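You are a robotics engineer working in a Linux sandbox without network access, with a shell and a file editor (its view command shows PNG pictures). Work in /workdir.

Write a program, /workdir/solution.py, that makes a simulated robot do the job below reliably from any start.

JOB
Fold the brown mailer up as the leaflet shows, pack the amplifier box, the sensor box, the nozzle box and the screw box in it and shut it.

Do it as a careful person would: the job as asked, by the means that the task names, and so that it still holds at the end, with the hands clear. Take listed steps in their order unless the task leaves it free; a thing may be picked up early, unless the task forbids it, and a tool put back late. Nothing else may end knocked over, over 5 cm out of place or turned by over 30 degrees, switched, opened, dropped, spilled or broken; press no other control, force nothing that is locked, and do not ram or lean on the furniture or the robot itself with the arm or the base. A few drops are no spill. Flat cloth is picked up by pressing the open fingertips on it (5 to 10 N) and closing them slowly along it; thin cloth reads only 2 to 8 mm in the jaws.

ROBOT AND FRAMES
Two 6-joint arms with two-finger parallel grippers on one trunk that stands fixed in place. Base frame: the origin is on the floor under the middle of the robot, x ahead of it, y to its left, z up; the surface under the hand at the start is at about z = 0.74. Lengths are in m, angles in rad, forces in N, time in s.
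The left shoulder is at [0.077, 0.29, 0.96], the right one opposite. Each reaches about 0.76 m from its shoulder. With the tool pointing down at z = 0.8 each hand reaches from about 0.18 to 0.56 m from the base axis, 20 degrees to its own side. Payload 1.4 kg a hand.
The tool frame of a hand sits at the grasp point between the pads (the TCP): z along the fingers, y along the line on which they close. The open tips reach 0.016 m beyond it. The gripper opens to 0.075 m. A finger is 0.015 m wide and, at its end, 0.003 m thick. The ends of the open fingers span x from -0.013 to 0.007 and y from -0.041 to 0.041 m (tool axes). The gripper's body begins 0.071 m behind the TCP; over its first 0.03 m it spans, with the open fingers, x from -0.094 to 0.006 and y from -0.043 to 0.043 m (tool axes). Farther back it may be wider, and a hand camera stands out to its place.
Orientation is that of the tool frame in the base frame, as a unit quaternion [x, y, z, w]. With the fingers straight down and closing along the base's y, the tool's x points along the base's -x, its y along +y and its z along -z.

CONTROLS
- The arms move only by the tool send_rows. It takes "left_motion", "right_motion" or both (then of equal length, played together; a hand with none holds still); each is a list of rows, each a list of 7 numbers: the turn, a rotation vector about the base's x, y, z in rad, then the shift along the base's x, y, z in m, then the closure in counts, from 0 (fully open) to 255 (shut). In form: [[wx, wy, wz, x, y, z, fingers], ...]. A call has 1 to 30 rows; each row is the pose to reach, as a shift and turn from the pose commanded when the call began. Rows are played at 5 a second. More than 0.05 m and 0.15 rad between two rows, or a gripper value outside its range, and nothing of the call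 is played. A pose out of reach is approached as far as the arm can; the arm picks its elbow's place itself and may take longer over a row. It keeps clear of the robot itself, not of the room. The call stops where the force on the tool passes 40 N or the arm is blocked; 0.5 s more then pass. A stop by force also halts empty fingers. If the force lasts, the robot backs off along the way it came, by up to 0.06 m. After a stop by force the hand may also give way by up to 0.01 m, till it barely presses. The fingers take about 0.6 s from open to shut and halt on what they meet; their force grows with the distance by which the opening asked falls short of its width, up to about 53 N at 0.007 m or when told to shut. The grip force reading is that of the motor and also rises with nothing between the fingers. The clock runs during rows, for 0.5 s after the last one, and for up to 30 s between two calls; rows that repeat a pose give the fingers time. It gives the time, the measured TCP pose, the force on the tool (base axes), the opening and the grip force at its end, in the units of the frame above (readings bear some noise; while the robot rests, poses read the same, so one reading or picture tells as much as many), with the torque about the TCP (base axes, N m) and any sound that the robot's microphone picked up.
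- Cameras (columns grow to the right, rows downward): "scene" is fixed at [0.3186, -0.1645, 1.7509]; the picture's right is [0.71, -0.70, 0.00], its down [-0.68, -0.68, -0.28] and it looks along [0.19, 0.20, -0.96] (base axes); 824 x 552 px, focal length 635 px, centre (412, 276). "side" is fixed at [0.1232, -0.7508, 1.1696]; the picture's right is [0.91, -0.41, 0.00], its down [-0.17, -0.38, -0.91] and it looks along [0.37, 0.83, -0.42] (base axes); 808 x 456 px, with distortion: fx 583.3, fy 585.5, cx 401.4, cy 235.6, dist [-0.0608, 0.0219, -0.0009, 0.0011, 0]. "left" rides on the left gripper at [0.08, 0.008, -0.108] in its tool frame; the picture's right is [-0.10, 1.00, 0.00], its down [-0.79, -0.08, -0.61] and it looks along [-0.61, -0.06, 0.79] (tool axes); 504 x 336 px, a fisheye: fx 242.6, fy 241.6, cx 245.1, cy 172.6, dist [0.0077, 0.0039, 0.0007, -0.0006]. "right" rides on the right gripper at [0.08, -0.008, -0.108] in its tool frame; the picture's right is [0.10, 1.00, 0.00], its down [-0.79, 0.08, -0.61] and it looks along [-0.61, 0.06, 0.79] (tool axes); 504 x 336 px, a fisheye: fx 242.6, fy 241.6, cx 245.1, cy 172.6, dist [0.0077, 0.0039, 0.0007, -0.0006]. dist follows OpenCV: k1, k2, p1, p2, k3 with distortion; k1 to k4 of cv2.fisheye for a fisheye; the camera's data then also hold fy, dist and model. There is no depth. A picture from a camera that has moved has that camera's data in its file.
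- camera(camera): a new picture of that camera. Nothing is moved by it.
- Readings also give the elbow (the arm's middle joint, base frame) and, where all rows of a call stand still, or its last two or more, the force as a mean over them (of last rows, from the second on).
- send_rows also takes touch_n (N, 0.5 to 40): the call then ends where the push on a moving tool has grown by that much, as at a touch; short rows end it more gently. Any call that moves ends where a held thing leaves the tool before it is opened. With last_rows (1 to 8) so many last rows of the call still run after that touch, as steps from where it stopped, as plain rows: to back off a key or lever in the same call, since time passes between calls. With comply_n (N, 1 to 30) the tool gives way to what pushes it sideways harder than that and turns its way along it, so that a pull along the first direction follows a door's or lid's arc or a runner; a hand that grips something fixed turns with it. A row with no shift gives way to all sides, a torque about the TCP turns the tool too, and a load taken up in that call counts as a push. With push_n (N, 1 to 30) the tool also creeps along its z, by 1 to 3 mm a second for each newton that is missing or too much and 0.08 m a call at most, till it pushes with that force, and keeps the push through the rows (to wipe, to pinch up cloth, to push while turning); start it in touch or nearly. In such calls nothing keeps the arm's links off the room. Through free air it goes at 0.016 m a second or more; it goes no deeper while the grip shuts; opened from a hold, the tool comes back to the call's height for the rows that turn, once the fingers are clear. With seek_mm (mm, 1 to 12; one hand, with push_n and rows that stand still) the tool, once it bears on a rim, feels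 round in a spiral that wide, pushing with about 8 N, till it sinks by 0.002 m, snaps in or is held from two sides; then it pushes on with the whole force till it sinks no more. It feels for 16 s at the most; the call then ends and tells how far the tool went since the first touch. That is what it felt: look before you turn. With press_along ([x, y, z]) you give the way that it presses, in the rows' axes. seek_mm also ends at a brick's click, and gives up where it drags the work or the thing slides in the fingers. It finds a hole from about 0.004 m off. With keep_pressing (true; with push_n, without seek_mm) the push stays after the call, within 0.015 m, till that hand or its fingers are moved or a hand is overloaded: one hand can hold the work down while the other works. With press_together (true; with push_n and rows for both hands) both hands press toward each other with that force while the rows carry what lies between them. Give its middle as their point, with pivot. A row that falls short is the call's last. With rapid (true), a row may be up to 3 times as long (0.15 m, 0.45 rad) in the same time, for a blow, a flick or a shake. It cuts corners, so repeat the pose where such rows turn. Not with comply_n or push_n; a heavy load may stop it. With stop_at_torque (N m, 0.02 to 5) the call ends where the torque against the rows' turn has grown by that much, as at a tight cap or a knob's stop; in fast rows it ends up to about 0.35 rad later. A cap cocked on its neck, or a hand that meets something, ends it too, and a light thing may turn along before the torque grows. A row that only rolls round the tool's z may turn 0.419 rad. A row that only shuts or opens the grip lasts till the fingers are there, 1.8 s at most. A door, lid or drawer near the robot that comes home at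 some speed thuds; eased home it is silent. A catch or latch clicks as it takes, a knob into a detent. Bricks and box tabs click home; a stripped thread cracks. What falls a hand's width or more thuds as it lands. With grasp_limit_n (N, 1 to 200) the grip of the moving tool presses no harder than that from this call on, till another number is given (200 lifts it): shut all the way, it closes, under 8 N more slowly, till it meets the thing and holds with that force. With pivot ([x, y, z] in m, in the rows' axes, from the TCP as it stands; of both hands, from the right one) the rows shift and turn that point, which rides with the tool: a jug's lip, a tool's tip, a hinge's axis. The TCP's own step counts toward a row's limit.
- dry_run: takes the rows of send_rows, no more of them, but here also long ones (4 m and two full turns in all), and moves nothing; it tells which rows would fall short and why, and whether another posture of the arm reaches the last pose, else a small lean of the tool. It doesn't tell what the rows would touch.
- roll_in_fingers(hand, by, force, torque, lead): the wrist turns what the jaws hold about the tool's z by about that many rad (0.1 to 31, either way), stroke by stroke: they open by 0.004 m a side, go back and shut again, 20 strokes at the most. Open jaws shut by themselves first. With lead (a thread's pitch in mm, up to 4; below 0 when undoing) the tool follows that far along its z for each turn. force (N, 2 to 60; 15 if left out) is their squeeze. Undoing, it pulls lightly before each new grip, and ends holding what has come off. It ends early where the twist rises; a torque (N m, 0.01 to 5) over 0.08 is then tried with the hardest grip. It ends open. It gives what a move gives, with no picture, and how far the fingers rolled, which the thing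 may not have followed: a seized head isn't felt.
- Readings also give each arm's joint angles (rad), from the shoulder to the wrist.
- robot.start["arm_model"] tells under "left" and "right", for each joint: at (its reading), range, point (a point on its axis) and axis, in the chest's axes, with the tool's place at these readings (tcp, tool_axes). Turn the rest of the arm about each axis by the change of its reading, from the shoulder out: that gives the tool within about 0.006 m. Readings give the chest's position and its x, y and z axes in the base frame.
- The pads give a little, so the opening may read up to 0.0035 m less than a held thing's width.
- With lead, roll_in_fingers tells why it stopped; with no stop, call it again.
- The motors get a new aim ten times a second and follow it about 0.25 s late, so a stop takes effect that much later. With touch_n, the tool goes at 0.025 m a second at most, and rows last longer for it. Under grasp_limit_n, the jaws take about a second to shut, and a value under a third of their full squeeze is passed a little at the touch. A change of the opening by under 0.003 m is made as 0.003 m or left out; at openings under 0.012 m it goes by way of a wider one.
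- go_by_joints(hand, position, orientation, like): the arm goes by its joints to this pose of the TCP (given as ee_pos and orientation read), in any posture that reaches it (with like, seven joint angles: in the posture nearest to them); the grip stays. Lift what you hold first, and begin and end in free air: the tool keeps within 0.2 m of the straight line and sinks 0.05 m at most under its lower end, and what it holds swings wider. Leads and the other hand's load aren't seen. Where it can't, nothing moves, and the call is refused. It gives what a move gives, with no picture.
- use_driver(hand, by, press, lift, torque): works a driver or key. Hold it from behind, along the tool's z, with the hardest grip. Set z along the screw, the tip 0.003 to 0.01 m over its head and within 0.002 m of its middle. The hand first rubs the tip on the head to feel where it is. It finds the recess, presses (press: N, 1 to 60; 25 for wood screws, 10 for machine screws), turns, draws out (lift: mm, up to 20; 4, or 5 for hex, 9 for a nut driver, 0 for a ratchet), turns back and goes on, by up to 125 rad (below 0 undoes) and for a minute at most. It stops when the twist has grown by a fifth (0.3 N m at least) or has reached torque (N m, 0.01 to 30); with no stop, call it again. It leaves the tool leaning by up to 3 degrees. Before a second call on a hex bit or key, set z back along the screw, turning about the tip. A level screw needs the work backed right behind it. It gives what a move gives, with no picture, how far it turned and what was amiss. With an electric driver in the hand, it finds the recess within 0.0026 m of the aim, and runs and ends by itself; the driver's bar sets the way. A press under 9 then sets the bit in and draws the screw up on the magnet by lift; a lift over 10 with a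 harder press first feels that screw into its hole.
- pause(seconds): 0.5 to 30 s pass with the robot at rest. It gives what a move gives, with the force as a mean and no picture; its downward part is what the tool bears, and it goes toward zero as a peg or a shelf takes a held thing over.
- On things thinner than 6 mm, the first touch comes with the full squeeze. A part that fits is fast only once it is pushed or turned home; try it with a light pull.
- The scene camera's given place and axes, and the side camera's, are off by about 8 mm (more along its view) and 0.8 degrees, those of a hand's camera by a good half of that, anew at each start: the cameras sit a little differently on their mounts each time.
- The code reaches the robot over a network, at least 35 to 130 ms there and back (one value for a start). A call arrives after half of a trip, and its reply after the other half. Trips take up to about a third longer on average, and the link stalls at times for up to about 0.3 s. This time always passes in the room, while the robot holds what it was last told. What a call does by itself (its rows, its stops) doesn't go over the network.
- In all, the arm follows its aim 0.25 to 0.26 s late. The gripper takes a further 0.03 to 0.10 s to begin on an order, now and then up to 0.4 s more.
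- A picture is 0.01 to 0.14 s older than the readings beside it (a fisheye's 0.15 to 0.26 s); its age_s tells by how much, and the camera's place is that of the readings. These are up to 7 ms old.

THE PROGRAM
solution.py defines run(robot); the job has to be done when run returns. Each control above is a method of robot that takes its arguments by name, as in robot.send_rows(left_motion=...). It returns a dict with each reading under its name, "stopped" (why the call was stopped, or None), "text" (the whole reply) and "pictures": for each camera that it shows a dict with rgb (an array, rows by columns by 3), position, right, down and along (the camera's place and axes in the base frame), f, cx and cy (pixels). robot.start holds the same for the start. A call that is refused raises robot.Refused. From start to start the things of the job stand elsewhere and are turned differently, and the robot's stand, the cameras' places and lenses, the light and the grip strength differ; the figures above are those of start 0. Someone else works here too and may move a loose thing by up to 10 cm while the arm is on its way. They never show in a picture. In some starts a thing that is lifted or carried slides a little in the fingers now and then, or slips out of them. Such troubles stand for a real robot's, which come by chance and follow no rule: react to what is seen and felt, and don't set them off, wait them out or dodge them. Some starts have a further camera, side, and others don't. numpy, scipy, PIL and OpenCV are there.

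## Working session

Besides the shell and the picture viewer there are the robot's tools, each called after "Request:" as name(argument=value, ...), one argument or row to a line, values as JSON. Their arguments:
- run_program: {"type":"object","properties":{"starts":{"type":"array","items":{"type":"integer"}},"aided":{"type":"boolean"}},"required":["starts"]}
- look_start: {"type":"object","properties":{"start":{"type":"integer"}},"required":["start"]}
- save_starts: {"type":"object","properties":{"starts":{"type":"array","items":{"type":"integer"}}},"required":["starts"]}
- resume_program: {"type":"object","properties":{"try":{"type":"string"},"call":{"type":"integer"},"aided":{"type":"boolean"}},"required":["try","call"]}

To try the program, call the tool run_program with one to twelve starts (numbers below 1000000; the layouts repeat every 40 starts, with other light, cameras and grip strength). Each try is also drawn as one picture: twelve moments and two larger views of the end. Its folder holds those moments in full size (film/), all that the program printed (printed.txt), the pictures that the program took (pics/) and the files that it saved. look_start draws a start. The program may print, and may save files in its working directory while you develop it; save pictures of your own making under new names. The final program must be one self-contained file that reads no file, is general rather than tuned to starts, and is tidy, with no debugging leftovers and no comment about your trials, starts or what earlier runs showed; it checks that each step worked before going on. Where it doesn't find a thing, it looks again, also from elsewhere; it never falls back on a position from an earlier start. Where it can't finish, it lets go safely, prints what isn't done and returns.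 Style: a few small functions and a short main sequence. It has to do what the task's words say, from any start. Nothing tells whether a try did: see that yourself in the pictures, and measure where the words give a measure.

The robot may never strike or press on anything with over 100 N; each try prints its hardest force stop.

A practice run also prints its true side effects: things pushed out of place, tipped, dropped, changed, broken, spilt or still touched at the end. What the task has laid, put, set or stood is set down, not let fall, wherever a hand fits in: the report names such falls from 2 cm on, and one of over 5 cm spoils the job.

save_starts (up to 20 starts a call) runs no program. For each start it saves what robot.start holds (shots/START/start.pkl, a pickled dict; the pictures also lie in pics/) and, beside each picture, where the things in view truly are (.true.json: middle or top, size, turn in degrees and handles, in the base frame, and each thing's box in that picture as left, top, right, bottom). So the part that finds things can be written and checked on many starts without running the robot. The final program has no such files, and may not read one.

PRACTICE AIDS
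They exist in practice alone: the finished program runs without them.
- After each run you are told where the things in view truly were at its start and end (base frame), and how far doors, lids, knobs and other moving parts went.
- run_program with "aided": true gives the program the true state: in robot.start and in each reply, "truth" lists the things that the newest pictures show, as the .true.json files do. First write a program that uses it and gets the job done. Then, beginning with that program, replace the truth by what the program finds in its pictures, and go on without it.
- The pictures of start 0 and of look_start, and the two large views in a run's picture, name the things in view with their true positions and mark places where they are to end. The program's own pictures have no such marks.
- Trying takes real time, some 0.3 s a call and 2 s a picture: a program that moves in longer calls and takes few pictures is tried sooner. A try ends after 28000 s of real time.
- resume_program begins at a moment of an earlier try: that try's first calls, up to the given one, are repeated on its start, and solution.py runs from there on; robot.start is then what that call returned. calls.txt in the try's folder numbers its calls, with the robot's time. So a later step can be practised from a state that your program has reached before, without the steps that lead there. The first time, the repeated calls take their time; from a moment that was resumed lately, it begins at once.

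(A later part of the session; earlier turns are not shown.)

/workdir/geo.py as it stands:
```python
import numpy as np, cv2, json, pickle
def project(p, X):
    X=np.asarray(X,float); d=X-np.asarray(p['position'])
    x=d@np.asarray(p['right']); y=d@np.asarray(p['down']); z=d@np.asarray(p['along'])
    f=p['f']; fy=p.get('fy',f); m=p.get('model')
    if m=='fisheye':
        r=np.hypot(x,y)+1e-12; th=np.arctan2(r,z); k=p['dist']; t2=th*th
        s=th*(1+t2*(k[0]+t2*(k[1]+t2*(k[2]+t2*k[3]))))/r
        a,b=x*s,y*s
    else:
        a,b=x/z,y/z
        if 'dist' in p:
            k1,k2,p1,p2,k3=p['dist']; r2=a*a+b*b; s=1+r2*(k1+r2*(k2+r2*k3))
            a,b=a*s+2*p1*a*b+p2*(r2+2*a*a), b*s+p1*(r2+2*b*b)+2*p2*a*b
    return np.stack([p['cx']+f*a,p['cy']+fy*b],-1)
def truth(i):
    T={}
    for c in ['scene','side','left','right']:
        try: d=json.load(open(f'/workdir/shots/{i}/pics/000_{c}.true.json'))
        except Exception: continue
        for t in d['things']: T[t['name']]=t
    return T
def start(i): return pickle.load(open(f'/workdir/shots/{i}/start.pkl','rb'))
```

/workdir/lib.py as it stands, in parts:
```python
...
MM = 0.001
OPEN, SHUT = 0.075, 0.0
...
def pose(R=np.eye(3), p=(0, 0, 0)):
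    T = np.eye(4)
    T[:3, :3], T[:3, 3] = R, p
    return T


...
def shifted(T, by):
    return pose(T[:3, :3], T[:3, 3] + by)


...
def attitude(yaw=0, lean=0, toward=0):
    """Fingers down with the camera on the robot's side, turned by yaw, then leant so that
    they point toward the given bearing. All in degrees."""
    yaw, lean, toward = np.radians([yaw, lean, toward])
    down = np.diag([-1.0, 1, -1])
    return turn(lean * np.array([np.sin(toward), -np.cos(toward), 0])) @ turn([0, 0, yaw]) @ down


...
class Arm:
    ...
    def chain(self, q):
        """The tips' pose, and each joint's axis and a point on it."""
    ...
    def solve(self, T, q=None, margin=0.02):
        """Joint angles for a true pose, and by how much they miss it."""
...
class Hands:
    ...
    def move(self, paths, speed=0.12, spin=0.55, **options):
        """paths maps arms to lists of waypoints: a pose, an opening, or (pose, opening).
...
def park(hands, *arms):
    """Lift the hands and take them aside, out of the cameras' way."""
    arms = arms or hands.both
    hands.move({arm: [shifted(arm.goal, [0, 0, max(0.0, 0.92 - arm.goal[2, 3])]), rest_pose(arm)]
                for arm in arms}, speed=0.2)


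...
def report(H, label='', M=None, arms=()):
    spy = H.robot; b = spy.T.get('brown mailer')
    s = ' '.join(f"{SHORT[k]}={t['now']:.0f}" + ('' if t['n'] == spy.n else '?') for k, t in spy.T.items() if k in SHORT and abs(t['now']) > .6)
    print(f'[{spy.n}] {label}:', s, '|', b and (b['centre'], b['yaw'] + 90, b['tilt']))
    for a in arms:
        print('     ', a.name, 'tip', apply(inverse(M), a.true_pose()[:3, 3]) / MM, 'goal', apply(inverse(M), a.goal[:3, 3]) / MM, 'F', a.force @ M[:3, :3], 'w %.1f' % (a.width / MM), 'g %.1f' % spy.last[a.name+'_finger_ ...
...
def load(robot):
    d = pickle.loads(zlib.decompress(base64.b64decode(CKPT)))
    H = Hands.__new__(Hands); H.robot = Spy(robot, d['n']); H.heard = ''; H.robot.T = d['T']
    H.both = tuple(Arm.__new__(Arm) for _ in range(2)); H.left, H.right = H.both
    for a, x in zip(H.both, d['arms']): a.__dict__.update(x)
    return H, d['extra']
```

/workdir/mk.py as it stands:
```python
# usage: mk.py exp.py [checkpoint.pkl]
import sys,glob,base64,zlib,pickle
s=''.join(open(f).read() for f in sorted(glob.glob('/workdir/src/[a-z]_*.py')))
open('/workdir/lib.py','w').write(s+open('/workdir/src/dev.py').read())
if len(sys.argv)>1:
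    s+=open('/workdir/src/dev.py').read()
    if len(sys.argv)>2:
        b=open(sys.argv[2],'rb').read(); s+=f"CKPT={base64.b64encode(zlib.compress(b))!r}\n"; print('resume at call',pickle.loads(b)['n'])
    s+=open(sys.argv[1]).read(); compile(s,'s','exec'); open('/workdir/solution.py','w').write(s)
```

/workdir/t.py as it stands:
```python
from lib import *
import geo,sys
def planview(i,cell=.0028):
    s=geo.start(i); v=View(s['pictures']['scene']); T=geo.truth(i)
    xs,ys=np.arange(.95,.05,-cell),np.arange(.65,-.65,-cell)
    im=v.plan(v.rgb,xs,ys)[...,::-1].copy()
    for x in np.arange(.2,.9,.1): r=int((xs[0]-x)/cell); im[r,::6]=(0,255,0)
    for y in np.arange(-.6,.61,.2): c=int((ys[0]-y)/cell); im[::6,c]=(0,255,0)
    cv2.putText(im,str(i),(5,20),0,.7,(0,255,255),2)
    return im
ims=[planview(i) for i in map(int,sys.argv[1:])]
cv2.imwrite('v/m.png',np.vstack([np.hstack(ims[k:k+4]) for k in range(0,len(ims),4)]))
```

View /workdir/v/m.png

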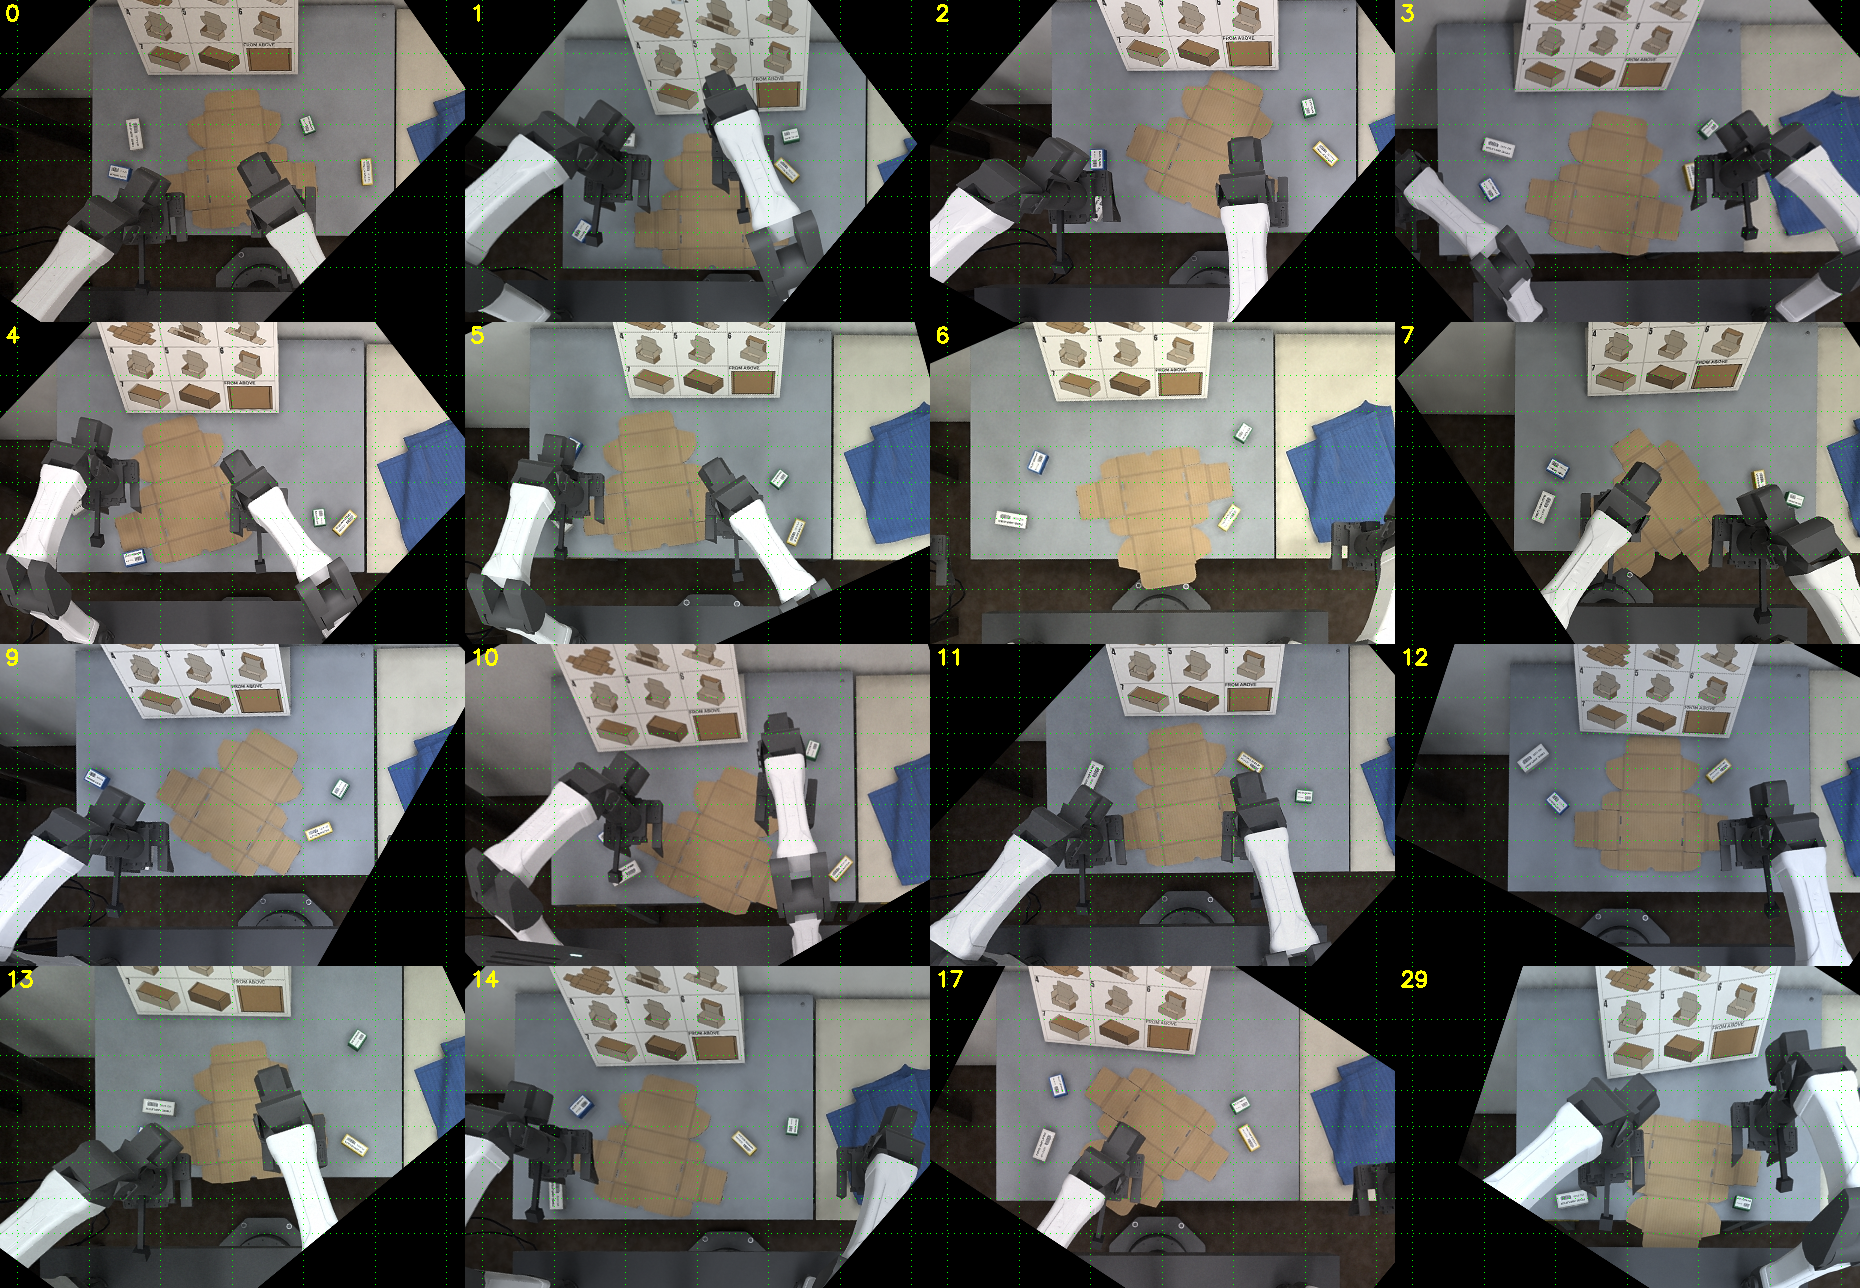

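```bash
cd /workdir; cp t.py planviews.py
cat > exp.py <<'E'
def run(robot):
    H,X=load(robot); L,R=H.both; M=X['M']
    P=lambda u,v,z,*att,w=0: M@pose(attitude(*att),MM*np.array([u,v,z]))@pose(p=[0,w*MM,0])
    def mv(p,lab,**k):
        H.move(p,**k); report(H,lab,M,list(p))
    F=lambda v,z,a=0: P(-80,v,z,0,a,-90)
    arc=lambda a,r=38: F(92+r*np.cos(np.radians(a))-3*np.sin(np.radians(a)),3+r*np.sin(np.radians(a)))
    H.move({L:[F(140,80,20),F(72,80),arc(120)]},speed=.1); report(H,'in')
    for low in (65,45,20,0):
        mv({L:[arc(a) for a in np.linspace(110,low,8)]},f'to {low}',speed=.07)
        H.move({L:[arc(a) for a in np.linspace(low,115,8)]},speed=.1); report(H,'   released')
    mv({L:[arc(a) for a in np.linspace(110,0,8)]+[F(130,-5)]},f'again',speed=.07)
    H.robot.pause(seconds=10)
    H.move({L:[arc(a) for a in np.linspace(0,115,8)]},speed=.1); report(H,'   released')
    F=lambda v,z,a=45: P(-80,v,z,0,a,-90)
    arc=lambda a,r=40: F(92+r*np.cos(np.radians(a))+2*np.sin(np.radians(a)),3+r*np.sin(np.radians(a)))
    H.move({L:[F(80,80,0),F(160,70),F(155,6),F(130,6)]},speed=.1); report(H,'under')
    for top in (90,120):
        mv({L:[arc(a) for a in range(20,top+1,10)]},f'to {top}',speed=.07)
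        H.move({L:[arc(a) for a in range(top-10,9,-10)]},speed=.1); report(H,'   released')
E
python3 mk.py exp.py runs/024_start8/ck_ear.pkl
```

```text
resume at call 81
```

Request:
resume_program(
  try="024_start8",
  call=81,
  aided=true,
)

```text
start 8: the program ran to its end; ended at 165 s after 17 calls; force stops 0; side effects: parcel front is still touched; picture: runs/025_start8/film.png
truly, at the start (base frame, m): brown mailer middle [0.401, 0.007, 0.741], turned -88.0 degrees; amplifier box middle [0.462, 0.265, 0.749], turned 133.0 degrees; brown mailer inside top [0.405, 0.007, 0.743], turned -88.0 degrees; sensor box middle [0.324, 0.325, 0.749], turned 123.0 degrees; nozzle box middle [0.532, -0.334, 0.749], turned -128.0 degrees; screw box middle [0.513, -0.239, 0.749], turned -66.0 degrees; brown mailer left front ear middle [0.315, 0.118, 0.741], turned to -0.0 degrees (shut 90.0, open 0.0); brown mailer left wall top middle [0.396, 0.162, 0.741], turned to 0.0 degrees (shut 90.0, open 0.0); brown mailer left inner wall middle [0.395, 0.194, 0.741], turned to 0.0 degrees (shut 90.0, open 0.0); brown mailer left outer wall middle [0.397, 0.13, 0.741], turned to -0.0 degrees (shut 90.0, open 0.0); brown mailer front wall middle [0.318, 0.005, 0.741], turned to 0.0 degrees (shut 90.0, open 0.0); brown mailer left back ear middle [0.479, 0.123, 0.741], turned to 0.0 degrees (shut 90.0, open 0.0); brown mailer back wall middle [0.484, 0.01, 0.741], turned to -0.0 degrees (shut 90.0, open 0.0); blue t-shirt middle [0.478, -0.602, 0.73], its own corners (two of the hem, then the upper outer ends) [[0.555, -0.418, 0.722], [0.627, -0.493, 0.722], [0.454, -0.602, 0.733], [0.508, -0.618, 0.729]], the middle of its top edge [0.684, -0.715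, 0.732], 29% lying open; brown mailer right front ear middle [0.322, -0.109, 0.741], turned to -0.0 degrees (shut 90.0, open 0.0); brown mailer left lid wing middle [0.562, 0.115, 0.741], turned to 0.0 degrees (shut 90.0, open 0.0)
truly, at the end (base frame, m): brown mailer middle [0.4, 0.01, 0.742], turned -88.0 degrees; amplifier box middle [0.462, 0.265, 0.749], turned 133.0 degrees; brown mailer inside top [0.404, 0.01, 0.743], turned -88.0 degrees; sensor box middle [0.324, 0.325, 0.749], turned 123.0 degrees; nozzle box middle [0.532, -0.334, 0.749], turned -128.0 degrees; screw box middle [0.513, -0.239, 0.749], turned -66.0 degrees; brown mailer left front ear middle [0.315, 0.113, 0.758], turned to 45.1 degrees (shut 90.0, open 0.0); brown mailer right front ear middle [0.323, -0.107, 0.742], turned to 0.1 degrees (shut 90.0, open 0.0); brown mailer front wall middle [0.318, 0.007, 0.741], turned to 0.1 degrees (shut 90.0, open 0.0); brown mailer left wall top middle [0.395, 0.164, 0.742], turned to -0.0 degrees (shut 90.0, open 0.0); brown mailer left outer wall middle [0.396, 0.132, 0.742], turned to 0.0 degrees (shut 90.0, open 0.0); brown mailer right outer wall middle [0.405, -0.113, 0.742], turned to 0.1 degrees (shut 90.0, open 0.0); brown mailer left inner wall middle [0.394, 0.196, 0.742], turned to -0.0 degrees (shut 90.0, open 0.0); brown mailer right wall top middle [0.406, -0.145, 0.742], turned to -0.0 degrees (shut 90.0, open 0.0); brown mailer right inner wall middle [0.407, -0.177, 0.742], turned to -0.0 degrees (shut 90.0, open 0.0); brown mailer right back ear middle [0.486, -0.101, 0.742], turned to -0.0 degrees (shut 90.0, open 0.0)
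truly, parts that move: brown mailer left front ear turns from 90 (shut) to 0 (open) degrees: -0 at the start, -0.1 to 172 on the way, 45.1 at the end; brown mailer left wall top turns from 90 (shut) to 0 (open) degrees: 0 at the start, 0 to 0 on the way, -0 at the end; brown mailer left inner wall turns from 90 (shut) to 0 (open) degrees: 0 at the start, 0 to 0 on the way, -0 at the end; brown mailer left outer wall turns from 90 (shut) to 0 (open) degrees: -0 at the start, -0 to -0 on the way, 0 at the end; brown mailer front wall turns from 90 (shut) to 0 (open) degrees: 0 at the start, 0 to 0.1 on the way, 0.1 at the end; brown mailer left back ear turns from 90 (shut) to 0 (open) degrees: 0 at the start, 0 to 0 on the way, -0 at the end; brown mailer back wall turns from 90 (shut) to 0 (open) degrees: -0 at the start, -0 to -0 on the way, -0 at the end; brown mailer right front ear turns from 90 (shut) to 0 (open) degrees: -0 at the start, -0 to 0.1 on the way, 0.1 at the end
[82] in: Lfe=90 | ([0.401, 0.009, 0.742], 2.0, 0)
[83] to 65: Lfe=65 | ([0.401, 0.009, 0.742], 2.0, 0)
      left tip [-80.3 105.9  36.7] goal [-80.  105.3  37.4] F [ 2.2 -4.6 -2.9] w 0.0 g 40.1 rot 0.5
[84]    released: Lfe=70 | ([0.401, 0.009, 0.742], 2.0, 0)
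[85] to 45: Lfe=47 | ([0.401, 0.009, 0.742], 2.0, 0)
      left tip [-81.3 117.3  29.6] goal [-80.  116.7  29.9] F [-1.9  0.5  0.1] w 0.0 g 39.1 rot 0.2
[86]    released: Lfe=70 | ([0.401, 0.009, 0.742], 2.0, 0)
[87] to 20: Lfe=25 | ([0.401, 0.009, 0.742], 2.0, 0)
      left tip [-81.  127.3  16.3] goal [-80.  126.7  16. ] F [-3.2  0.5  3. ] w 0.0 g 39.1 rot 0.4
[88]    released: Lfe=56 | ([0.401, 0.009, 0.742], 2.0, 0)
[89] to 0: Lfe=6 | ([0.401, 0.009, 0.742], 2.0, 0)
      left tip [-80.2 130.6   3.4] goal [-80. 130.   3.] F [ 0.  -1.5  2.8] w 0.0 g 39.7 rot 0.3
[90]    released: Lfe=37 | ([0.401, 0.009, 0.742], 2.0, 0)
[91] again:  | ([0.401, 0.009, 0.742], 2.0, 0)
      left tip [-79.8 130.7  -0.7] goal [-80. 130.  -5.] F [0.3 0.1 6.3] w 0.0 g 39.2 rot 0.4
[93]    released: Lfe=25 | ([0.401, 0.009, 0.742], 2.0, 0)
[94] under: Lfe=26 | ([0.401, 0.009, 0.742], 2.0, 0)
[95] to 90: Lfe=90 | ([0.401, 0.009, 0.742], 2.0, 0)
      left tip [-81.6  94.9  41.7] goal [-80.  94.  43.] F [-0.7  1.5 -2.3] w 0.0 g 39.1 rot 0.5
[96]    released: Lfe=44 | ([0.4, 0.009, 0.742], 2.0, 0)
[97] to 120: Lfe=116 | ([0.4, 0.01, 0.742], 2.0, 0)
      left tip [-80.8  74.6  36.9] goal [-80.   73.7  37.6] F [-3.4  2.4  2.4] w 0.0 g 38.8 rot 0.4
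[98]    released: Lfe=45 | ([0.4, 0.01, 0.742], 2.0, 0)
```

```bash
cd /workdir
cat > exp.py <<'E'
def run(robot):
    H,X=load(robot); L,R=H.both; M=X['M']; log=[]
    P=lambda u,v,z,*att,w=0: M@pose(attitude(*att),MM*np.array([u,v,z]))@pose(p=[0,w*MM,0])
    for a in H.both:
        s=a.side
        for att in ((0,10,-90*s),(-60*s,25,-40*s)):
            H.move({a:[(P(0,120*s,50,*att),SHUT),P(0,120*s,0,*att)]},speed=.15)
            for d in ((0,0,-15),(0,0,-40),(15,0,-45),(-15,0,-45),(0,20,-45),(0,-20,-45),(0,0,-10)):
                H.move({a:[P(d[0],120*s+d[1],d[2],*att)]*3},speed=.08)
                r=H.robot.last; n=a.name
                q,_=a.solve(shifted(a.aim,a.base))
                log.append(dict(side=s,cmd=q-a.offset,q=a.joints,F=np.array(r[n+'_force']),T=np.array(r[n+'_ft_torque']),chain=a.chain(a.joints)))
            H.move({a:[P(0,120*s,50,*att)]},speed=.15)
        park(H,a)
    pickle.dump(log,open('stiff.pkl','wb')); print(H.robot.last['text'])
E
python3 mk.py exp.py runs/007_start8/ck_cal.pkl
```

```text
resume at call 45
```

Request:
resume_program(
  try="007_start8",
  call=45,
)

```text
start 8: the program ran to its end; ended at 100 s after 38 calls; force stops 6, the hardest at 47 N; side effects: none; picture: runs/026_start8/film.png
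truly, at the start (base frame, m): brown mailer middle [0.401, 0.007, 0.741], turned -88.0 degrees; amplifier box middle [0.462, 0.265, 0.749], turned 133.0 degrees; brown mailer inside top [0.405, 0.007, 0.743], turned -88.0 degrees; sensor box middle [0.324, 0.325, 0.749], turned 123.0 degrees; nozzle box middle [0.532, -0.334, 0.749], turned -128.0 degrees; screw box middle [0.513, -0.239, 0.749], turned -66.0 degrees; brown mailer left front ear middle [0.315, 0.118, 0.741], turned to -0.0 degrees (shut 90.0, open 0.0); brown mailer left wall top middle [0.396, 0.162, 0.741], turned to 0.0 degrees (shut 90.0, open 0.0); brown mailer left inner wall middle [0.395, 0.194, 0.741], turned to 0.0 degrees (shut 90.0, open 0.0); brown mailer left outer wall middle [0.397, 0.13, 0.741], turned to -0.0 degrees (shut 90.0, open 0.0); brown mailer front wall middle [0.318, 0.005, 0.741], turned to 0.0 degrees (shut 90.0, open 0.0); brown mailer left back ear middle [0.479, 0.123, 0.741], turned to 0.0 degrees (shut 90.0, open 0.0); brown mailer back wall middle [0.484, 0.01, 0.741], turned to -0.0 degrees (shut 90.0, open 0.0); blue t-shirt middle [0.478, -0.602, 0.73], its own corners (two of the hem, then the upper outer ends) [[0.555, -0.418, 0.722], [0.627, -0.493, 0.722], [0.454, -0.602, 0.733], [0.508, -0.618, 0.729]], the middle of its top edge [0.684, -0.715, 0.732], 29% lying open; brown mailer right front ear middle [0.322, -0.109, 0.741], turned to -0.0 degrees (shut 90.0, open 0.0); brown mailer left lid wing middle [0.562, 0.115, 0.741], turned to 0.0 degrees (shut 90.0, open 0.0)
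truly, at the end (base frame, m): brown mailer middle [0.438, -0.001, 0.742], turned -87.0 degrees; amplifier box middle [0.462, 0.265, 0.749], turned 133.0 degrees; brown mailer inside top [0.442, -0.001, 0.743], turned -87.0 degrees; sensor box middle [0.324, 0.325, 0.749], turned 123.0 degrees; nozzle box middle [0.532, -0.334, 0.749], turned -128.0 degrees; screw box middle [0.515, -0.24, 0.749], turned -66.0 degrees; blue t-shirt middle [0.478, -0.602, 0.73], its own corners (two of the hem, then the upper outer ends) [[0.555, -0.418, 0.722], [0.627, -0.493, 0.722], [0.454, -0.602, 0.733], [0.508, -0.618, 0.729]], the middle of its top edge [0.684, -0.715, 0.732], 29% lying open; brown mailer left inner wall middle [0.428, 0.185, 0.742], turned to -0.0 degrees (shut 90.0, open 0.0); brown mailer right inner wall middle [0.449, -0.188, 0.742], turned to 0.0 degrees (shut 90.0, open 0.0); brown mailer left wall top middle [0.429, 0.153, 0.742], turned to 0.9 degrees (shut 90.0, open 0.0); brown mailer right front ear middle [0.363, -0.119, 0.742], turned to 0.4 degrees (shut 90.0, open 0.0); brown mailer left front ear middle [0.35, 0.108, 0.742], turned to 0.1 degrees (shut 90.0, open 0.0); brown mailer right wall top middle [0.447, -0.156, 0.742], turned to 0.6 degrees (shut 90.0, open 0.0); brown mailer left outer wall middle [0.431, 0.121, 0.742], turned to 0.0 degrees (shut 90.0, open 0.0); brown mailer right outer wall middle [0.445, -0.124, 0.742], turned to -0.0 degrees (shut 90.0, open 0.0); spare lead coupler middle [0.238, 0.848, 0.807], turned 0.0 degrees
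truly, parts that move: brown mailer left front ear turns from 90 (shut) to 0 (open) degrees: -0 at the start, -0 to 0.1 on the way, 0.1 at the end; brown mailer left wall top turns from 90 (shut) to 0 (open) degrees: 0 at the start, 0 to 1 on the way, 0.9 at the end; brown mailer left inner wall turns from 90 (shut) to 0 (open) degrees: 0 at the start, 0 to 0 on the way, -0 at the end; brown mailer left outer wall turns from 90 (shut) to 0 (open) degrees: -0 at the start, -0.1 to -0 on the way, 0 at the end; brown mailer front wall turns from 90 (shut) to 0 (open) degrees: 0 at the start, 0 to 0.2 on the way, 0.2 at the end; brown mailer left back ear turns from 90 (shut) to 0 (open) degrees: 0 at the start, 0 to 0.1 on the way, 0.1 at the end; brown mailer back wall turns from 90 (shut) to 0 (open) degrees: -0 at the start, -0 to -0 on the way, -0 at the end; brown mailer right front ear turns from 90 (shut) to 0 (open) degrees: -0 at the start, -0 to 0.4 on the way, 0.4 at the end
n the tool passed its limit at 42 N (the readings are from after the stop); the commanded pose is now the measured one
  TXT 77 ['stops so far: 3, the hardest at 42 N', 'stopped in row 2 (right hand): the force on the tool passed its limit at 42 N (the readings are from after the stop); the commanded pose is now the measured one']
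  STOP 78 send_rows stopped in row 5 (right hand): the force on the tool passed its limit at 47 N (the readings are from after the stop); the commanded pose is now the measured one
  TXT 78 ['stops so far: 4, the hardest at 47 N', 'stopped in row 5 (right hand): the force on the tool passed its limit at 47 N (the readings are from after the stop); the commanded pose is now the measured one']
  STOP 79 send_rows stopped in row 5 (right hand): the force on the tool passed its limit at 41 N (the readings are from after the stop); the commanded pose is now the measured one
  TXT 79 ['stops so far: 5, the hardest at 47 N', 'stopped in row 5 (right hand): the force on the tool passed its limit at 41 N (the readings are from after the stop); the commanded pose is now the measured one']
  STOP 80 send_rows stopped in row 5 (right hand): the force on the tool passed its limit at 47 N (the readings are from after the stop); the commanded pose is now the measured one
  TXT 80 ['stops so far: 6, the hardest at 47 N', 'stopped in row 5 (right hand): the force on the tool passed its limit at 47 N (the readings are from after the stop); the commanded pose is now the measured one']
  TXT 81 ['stops so far: 6, the hardest at 47 N']
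  TXT 82 ['stops so far: 6, the hardest at 47 N']
  TXT 83 ['stops so far: 6, the hardest at 47 N']
time_s: 100.0
left_ee_pos: [0.2445, 0.4429, 0.964]
left_orientation: [0.008, 1.0, 0.018, 0.009]
left_force: [0.1, -0.1, -0.6]
left_ft_torque: [-0.02, 0.01, 0.01]
left_gripper_width: 0.0
left_finger_force: 0.1
left_joint angles: [-0.543, -0.04, 0.0, 1.927, 1.222, 1.593, -0.559]
left_elbow: [0.0679, 0.305, 1.2239]
right_ee_pos: [0.238, -0.4378, 0.96]
right_orientation: [0.024, 1.0, 0.005, -0.005]
right_force: [-1.5, 4.0, -2.5]
right_ft_torque: [-0.1, -0.06, -0.09]
right_gripper_width: 0.0
right_finger_force: 0.0
right_joint angles: [-0.565, -0.021, 0.0, 1.927, 1.25, 1.566, -0.518]
right_elbow: [0.0721, -0.3079, 1.2242]
right joints allow a turn about the tool's z of: [2.793, -1.571]
chest position: [0.0001, 0.0002, 0.9599]
chest axes: [[1.0, 0.0, 0.0], [0.0, 1.0, 0.0], [0.0, 0.0, 1.0]]
stops so far: 6, the hardest at 47 N
```

```bash
cd /workdir; ls; ls src runs | head -80; wc -l src/*
```

```text
cal0.py
exp.py
geo.py
lib.py
log8.pkl
mk.py
mont.py
pics
planviews.py
runs
shots
solution.py
src
start0
t.py
v
runs:
003_start0
004_start0
004_start8
005_start8
006_start8
007_start8
008_start8
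009_start8
010_start8
011_start8
012_start8
013_start8
014_start8
015_start8
016_start8
017_start8
018_start8
019_start8
020_start8
021_start8
022_start8
023_start8
024_start8
025_start8
026_start8

src:
a_math.py
b_arm.py
c_vision.py
d_calib.py
dev.py
kin.py
   96 src/a_math.py
  176 src/b_arm.py
  137 src/c_vision.py
  124 src/d_calib.py
   43 src/dev.py
   30 src/kin.py
  606 total
```

```bash
cd /workdir; cat src/a_math.py src/b_arm.py
```

```text
"""Fold a roll-end mailer with two arms, pack four small boxes in it and shut it.

Poses are 4x4 matrices. A hand's pose is that of the point between its fingertips.
The mailer's frame lies under the middle of its floor: u toward the lid, v to the left, z up.
"""
import cv2
import numpy as np
from scipy.ndimage import map_coordinates
from scipy.optimize import least_squares
from scipy.spatial.transform import Rotation

TABLE = 0.74
CARD = 0.003
TIP = 0.016
MM = 0.001
OPEN, SHUT = 0.075, 0.0
SIDES = {"left": 1, "right": -1}


class Failed(Exception):
    """A step could not be done."""


# ---------------------------------------------------------------- geometry

def unit(v):
    return np.asarray(v, float) / np.linalg.norm(v)


def turn(w):
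    return cv2.Rodrigues(np.asarray(w, float))[0]


def turn_of(R):
    return Rotation.from_matrix(R).as_rotvec()


def pose(R=np.eye(3), p=(0, 0, 0)):
    T = np.eye(4)
    T[:3, :3], T[:3, 3] = R, p
    return T


def inverse(T):
    return pose(T[:3, :3].T, -T[:3, :3].T @ T[:3, 3])


def apply(T, points):
    return np.asarray(points, float) @ T[:3, :3].T + T[:3, 3]


def shifted(T, by):
    return pose(T[:3, :3], T[:3, 3] + by)


def flat(x, y, yaw):
    """The pose of a thing that lies on the table."""
    return pose(turn([0, 0, yaw]), [x, y, TABLE])


def yaw_of(T):
    return np.arctan2(T[1, 0], T[0, 0])


def wrap(angle, period=2 * np.pi):
    return (angle + period / 2) % period - period / 2


def about(point, axis, angle):
    R = turn(unit(axis) * angle)
    return pose(R, point - R @ np.asarray(point, float))


def between(A, B, t):
    R = turn(t * turn_of(B[:3, :3] @ A[:3, :3].T)) @ A[:3, :3]
    return pose(R, A[:3, 3] + t * (B[:3, 3] - A[:3, 3]))


def gap(A, B):
    """Distance and angle between two poses."""
    return np.linalg.norm(B[:3, 3] - A[:3, 3]), np.linalg.norm(turn_of(B[:3, :3] @ A[:3, :3].T))


def square(R):
    u, _, v = np.linalg.svd(np.asarray(R, float))
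    return u @ v


def attitude(yaw=0, lean=0, toward=0):
    """Fingers down with the camera on the robot's side, turned by yaw, then leant so that
    they point toward the given bearing. All in degrees."""
    yaw, lean, toward = np.radians([yaw, lean, toward])
    down = np.diag([-1.0, 1, -1])
    return turn(lean * np.array([np.sin(toward), -np.cos(toward), 0])) @ turn([0, 0, yaw]) @ down


# ---------------------------------------------------------------- arms

JOINTS = [0, 1, 3, 4, 5, 6]
TO_TIP = pose(p=[0, 0, TIP])


class Arm:
    """One arm: its kinematics, what is known of its errors, and what it was last told."""

    def __init__(self, name, start):
        model, chest = start["arm_model"][name], np.array(start["chest position"])
        self.name, self.side = name, SIDES[name]
        self.home = np.array(model["at"])[JOINTS]
        self.limits = np.array(model["range"])[JOINTS]
        self.points = np.array(model["point"])[JOINTS] + chest
        self.axes = np.array([unit(model["axis"][j]) for j in JOINTS])
        self.tool = pose(square(np.transpose(model["tool_axes"])), model["tcp"] + chest) @ TO_TIP
        self.offset, self.base = np.zeros(6), np.zeros(3)
        self.friction, self.sag = np.radians([0.2, 0.78, 0.45, 0.4, 0.45, 0.35]), np.zeros(6)
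        self.lead, self.lens = np.zeros(6), None
        self.read(start)
        self.opening = self.width
        self.rebase()

    def read(self, reply):
        n = self.name
        self.reading = pose(Rotation.from_quat(reply[n + "_orientation"]).as_matrix(),
                            reply[n + "_ee_pos"]) @ TO_TIP
        self.joints = np.array(reply[n + "_joint angles"])[JOINTS]
        self.width = reply[n + "_gripper_width"]
        self.force = np.array(reply.get(n + "_mean force", reply[n + "_force"]))

    def rebase(self):
        """Take the place where the arm is for the one it was told to go to."""
        self.aim, self.lead = self.reading, np.zeros(6)
        self.goal_joints = self.joints + self.offset
        self.goal = self.true_pose()

    def chain(self, q):
        """The tips' pose, and each joint's axis and a point on it."""
        R, t, axes, points = np.eye(3), np.zeros(3), [], []
        for axis, point, angle in zip(self.axes, self.points, q - self.home):
            axes.append(R @ axis)
            points.append(R @ point + t)
            r = turn(axis * angle)
            t, R = t + R @ (point - r @ point), R @ r
        return pose(R, t) @ self.tool, np.array(axes), np.array(points)

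    def forward(self, q):
        return shifted(self.chain(q)[0], self.base)

    def true_pose(self):
        return self.forward(self.joints + self.offset)

    def solve(self, T, q=None, margin=0.02):
        """Joint angles for a true pose, and by how much they miss it."""
        q = self.goal_joints if q is None else q
        low, high = (self.limits + self.offset[:, None] + [margin, -margin]).T
        for _ in range(40):
            now, axes, points = self.chain(q)
            error = np.r_[T[:3, 3] - self.base - now[:3, 3],
                          0.1 * turn_of(T[:3, :3] @ now[:3, :3].T)]
            if np.linalg.norm(error) < 5e-5:
                break
            J = np.r_[np.cross(axes, now[:3, 3] - points).T, 0.1 * axes.T]
            for _ in range(2):
                step = J.T @ np.linalg.solve(J @ J.T + 2e-5 * np.eye(6), error)
                J = J * ~(((q <= low) & (step < 0)) | ((q >= high) & (step > 0)))
            new = np.clip(q + step * min(1, 0.4 / (np.abs(step).max() + 1e-9)), low, high)
            if np.abs(new - q).max() < 1e-4:
                break
            q = new
        return q, np.linalg.norm(error)

    def order(self, q):
        """The pose to command so that the joints come to q, each led by its friction."""
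        self.lead = np.clip(self.lead + 3 * (q - self.goal_joints), -self.friction, self.friction)
        self.goal_joints = q
        told = q - self.offset + self.lead + self.sag
        return self.chain(np.clip(told, *(self.limits + [0.004, -0.004]).T))[0]


def row_between(start, T, opening):
    shift = (T @ inverse(TO_TIP))[:3, 3] - (start @ inverse(TO_TIP))[:3, 3]
    counts = np.clip(255 * (1 - opening / OPEN), 0, 255)
    return [*map(float, turn_of(T[:3, :3] @ start[:3, :3].T)), *map(float, shift), float(counts)]


class Hands:
    """Moves both arms along paths of true poses."""

    def __init__(self, robot):
        self.robot = robot
        self.left, self.right = (Arm(name, robot.start) for name in SIDES)
        self.both = self.left, self.right
        self.heard = ""

    def other(self, arm):
        return self.right if arm is self.left else self.left

    def take(self, reply):
        for arm in self.both:
            arm.read(reply)
        self.heard += reply["text"]
        return reply

    def picture(self, name):
        return self.robot.camera(camera=name)["pictures"][name]

    def jump(self, arm, T):
        """Go to a pose by the joints; this also makes the commanded pose known."""
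        q, _ = arm.solve(T)
        aim = arm.order(q)
        tcp = aim @ inverse(TO_TIP)
        like = np.insert(q - arm.offset, 2, 0)
        reply = self.take(self.robot.go_by_joints(
            hand=arm.name, position=tcp[:3, 3].tolist(), like=like.tolist(),
            orientation=Rotation.from_matrix(tcp[:3, :3]).as_quat().tolist()))
        arm.aim, arm.goal = aim, T
        return reply

    def move(self, paths, speed=0.12, spin=0.55, **options):
        """paths maps arms to lists of waypoints: a pose, an opening, or (pose, opening).
        The arms pass their waypoints together. Returns why they were stopped, if they were."""
        steps = {arm: [] for arm in paths}
        last = {arm: (arm.goal, arm.opening) for arm in paths}
        for i in range(max(map(len, paths.values()))):
            ahead, count = {}, 1
            for arm, path in paths.items():
                ahead[arm] = waypoint(path[i], *last[arm]) if i < len(path) else last[arm]
                distance, angle = gap(last[arm][0], ahead[arm][0])
                count = max(count, 5 * distance / speed, 5 * angle / spin,
                            abs(last[arm][1] - ahead[arm][1]) / 0.02)
            count = int(np.ceil(count - 1e-6))
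            for arm, (T, opening) in ahead.items():
                A, before = last[arm]
                steps[arm] += [(between(A, T, k / count), before + (opening - before) * k / count)
                               for k in range(1, count + 1)]
            last = ahead
        return self.play(steps, **options)

    def play(self, steps, **options):
        rows = {arm: [] for arm in steps}
        previous = {arm: (arm.aim, arm.opening) for arm in steps}
        for i in range(len(next(iter(steps.values())))):
            now = {}
            for arm in steps:
                arm.goal, opening = steps[arm][i]
                now[arm] = arm.order(arm.solve(arm.goal)[0]), opening
            parts = max(int(np.ceil(max(d / 0.042, a / 0.14, 1e-6)))
                        for d, a in (gap(previous[arm][0], now[arm][0]) for arm in steps))
            for arm in steps:
                rows[arm] += [(between(previous[arm][0], now[arm][0], k / parts), now[arm][1])
                              for k in range(1, parts + 1)]
            previous = now
        for first in range(0, len(next(iter(rows.values()))), 30):
            batch = {arm: rows[arm][first:first + 30] for arm in rows}
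            reply = self.take(self.robot.send_rows(**options, **{
                arm.name + "_motion": [row_between(arm.aim, *row) for row in batch[arm]]
                for arm in batch}))
            for arm in batch:
                arm.aim, arm.opening = batch[arm][-1]
            short = [arm for arm in batch if arm.name + " hand out of reach" in reply["text"]]
            for arm in batch if reply["stopped"] else short:
                arm.rebase()
            if reply["stopped"] or short:
                return reply["stopped"] or "out of reach"
        return None


def waypoint(item, T, opening):
    if isinstance(item, tuple):
        return item
    return (T, item) if np.isscalar(item) else (item, opening)
```

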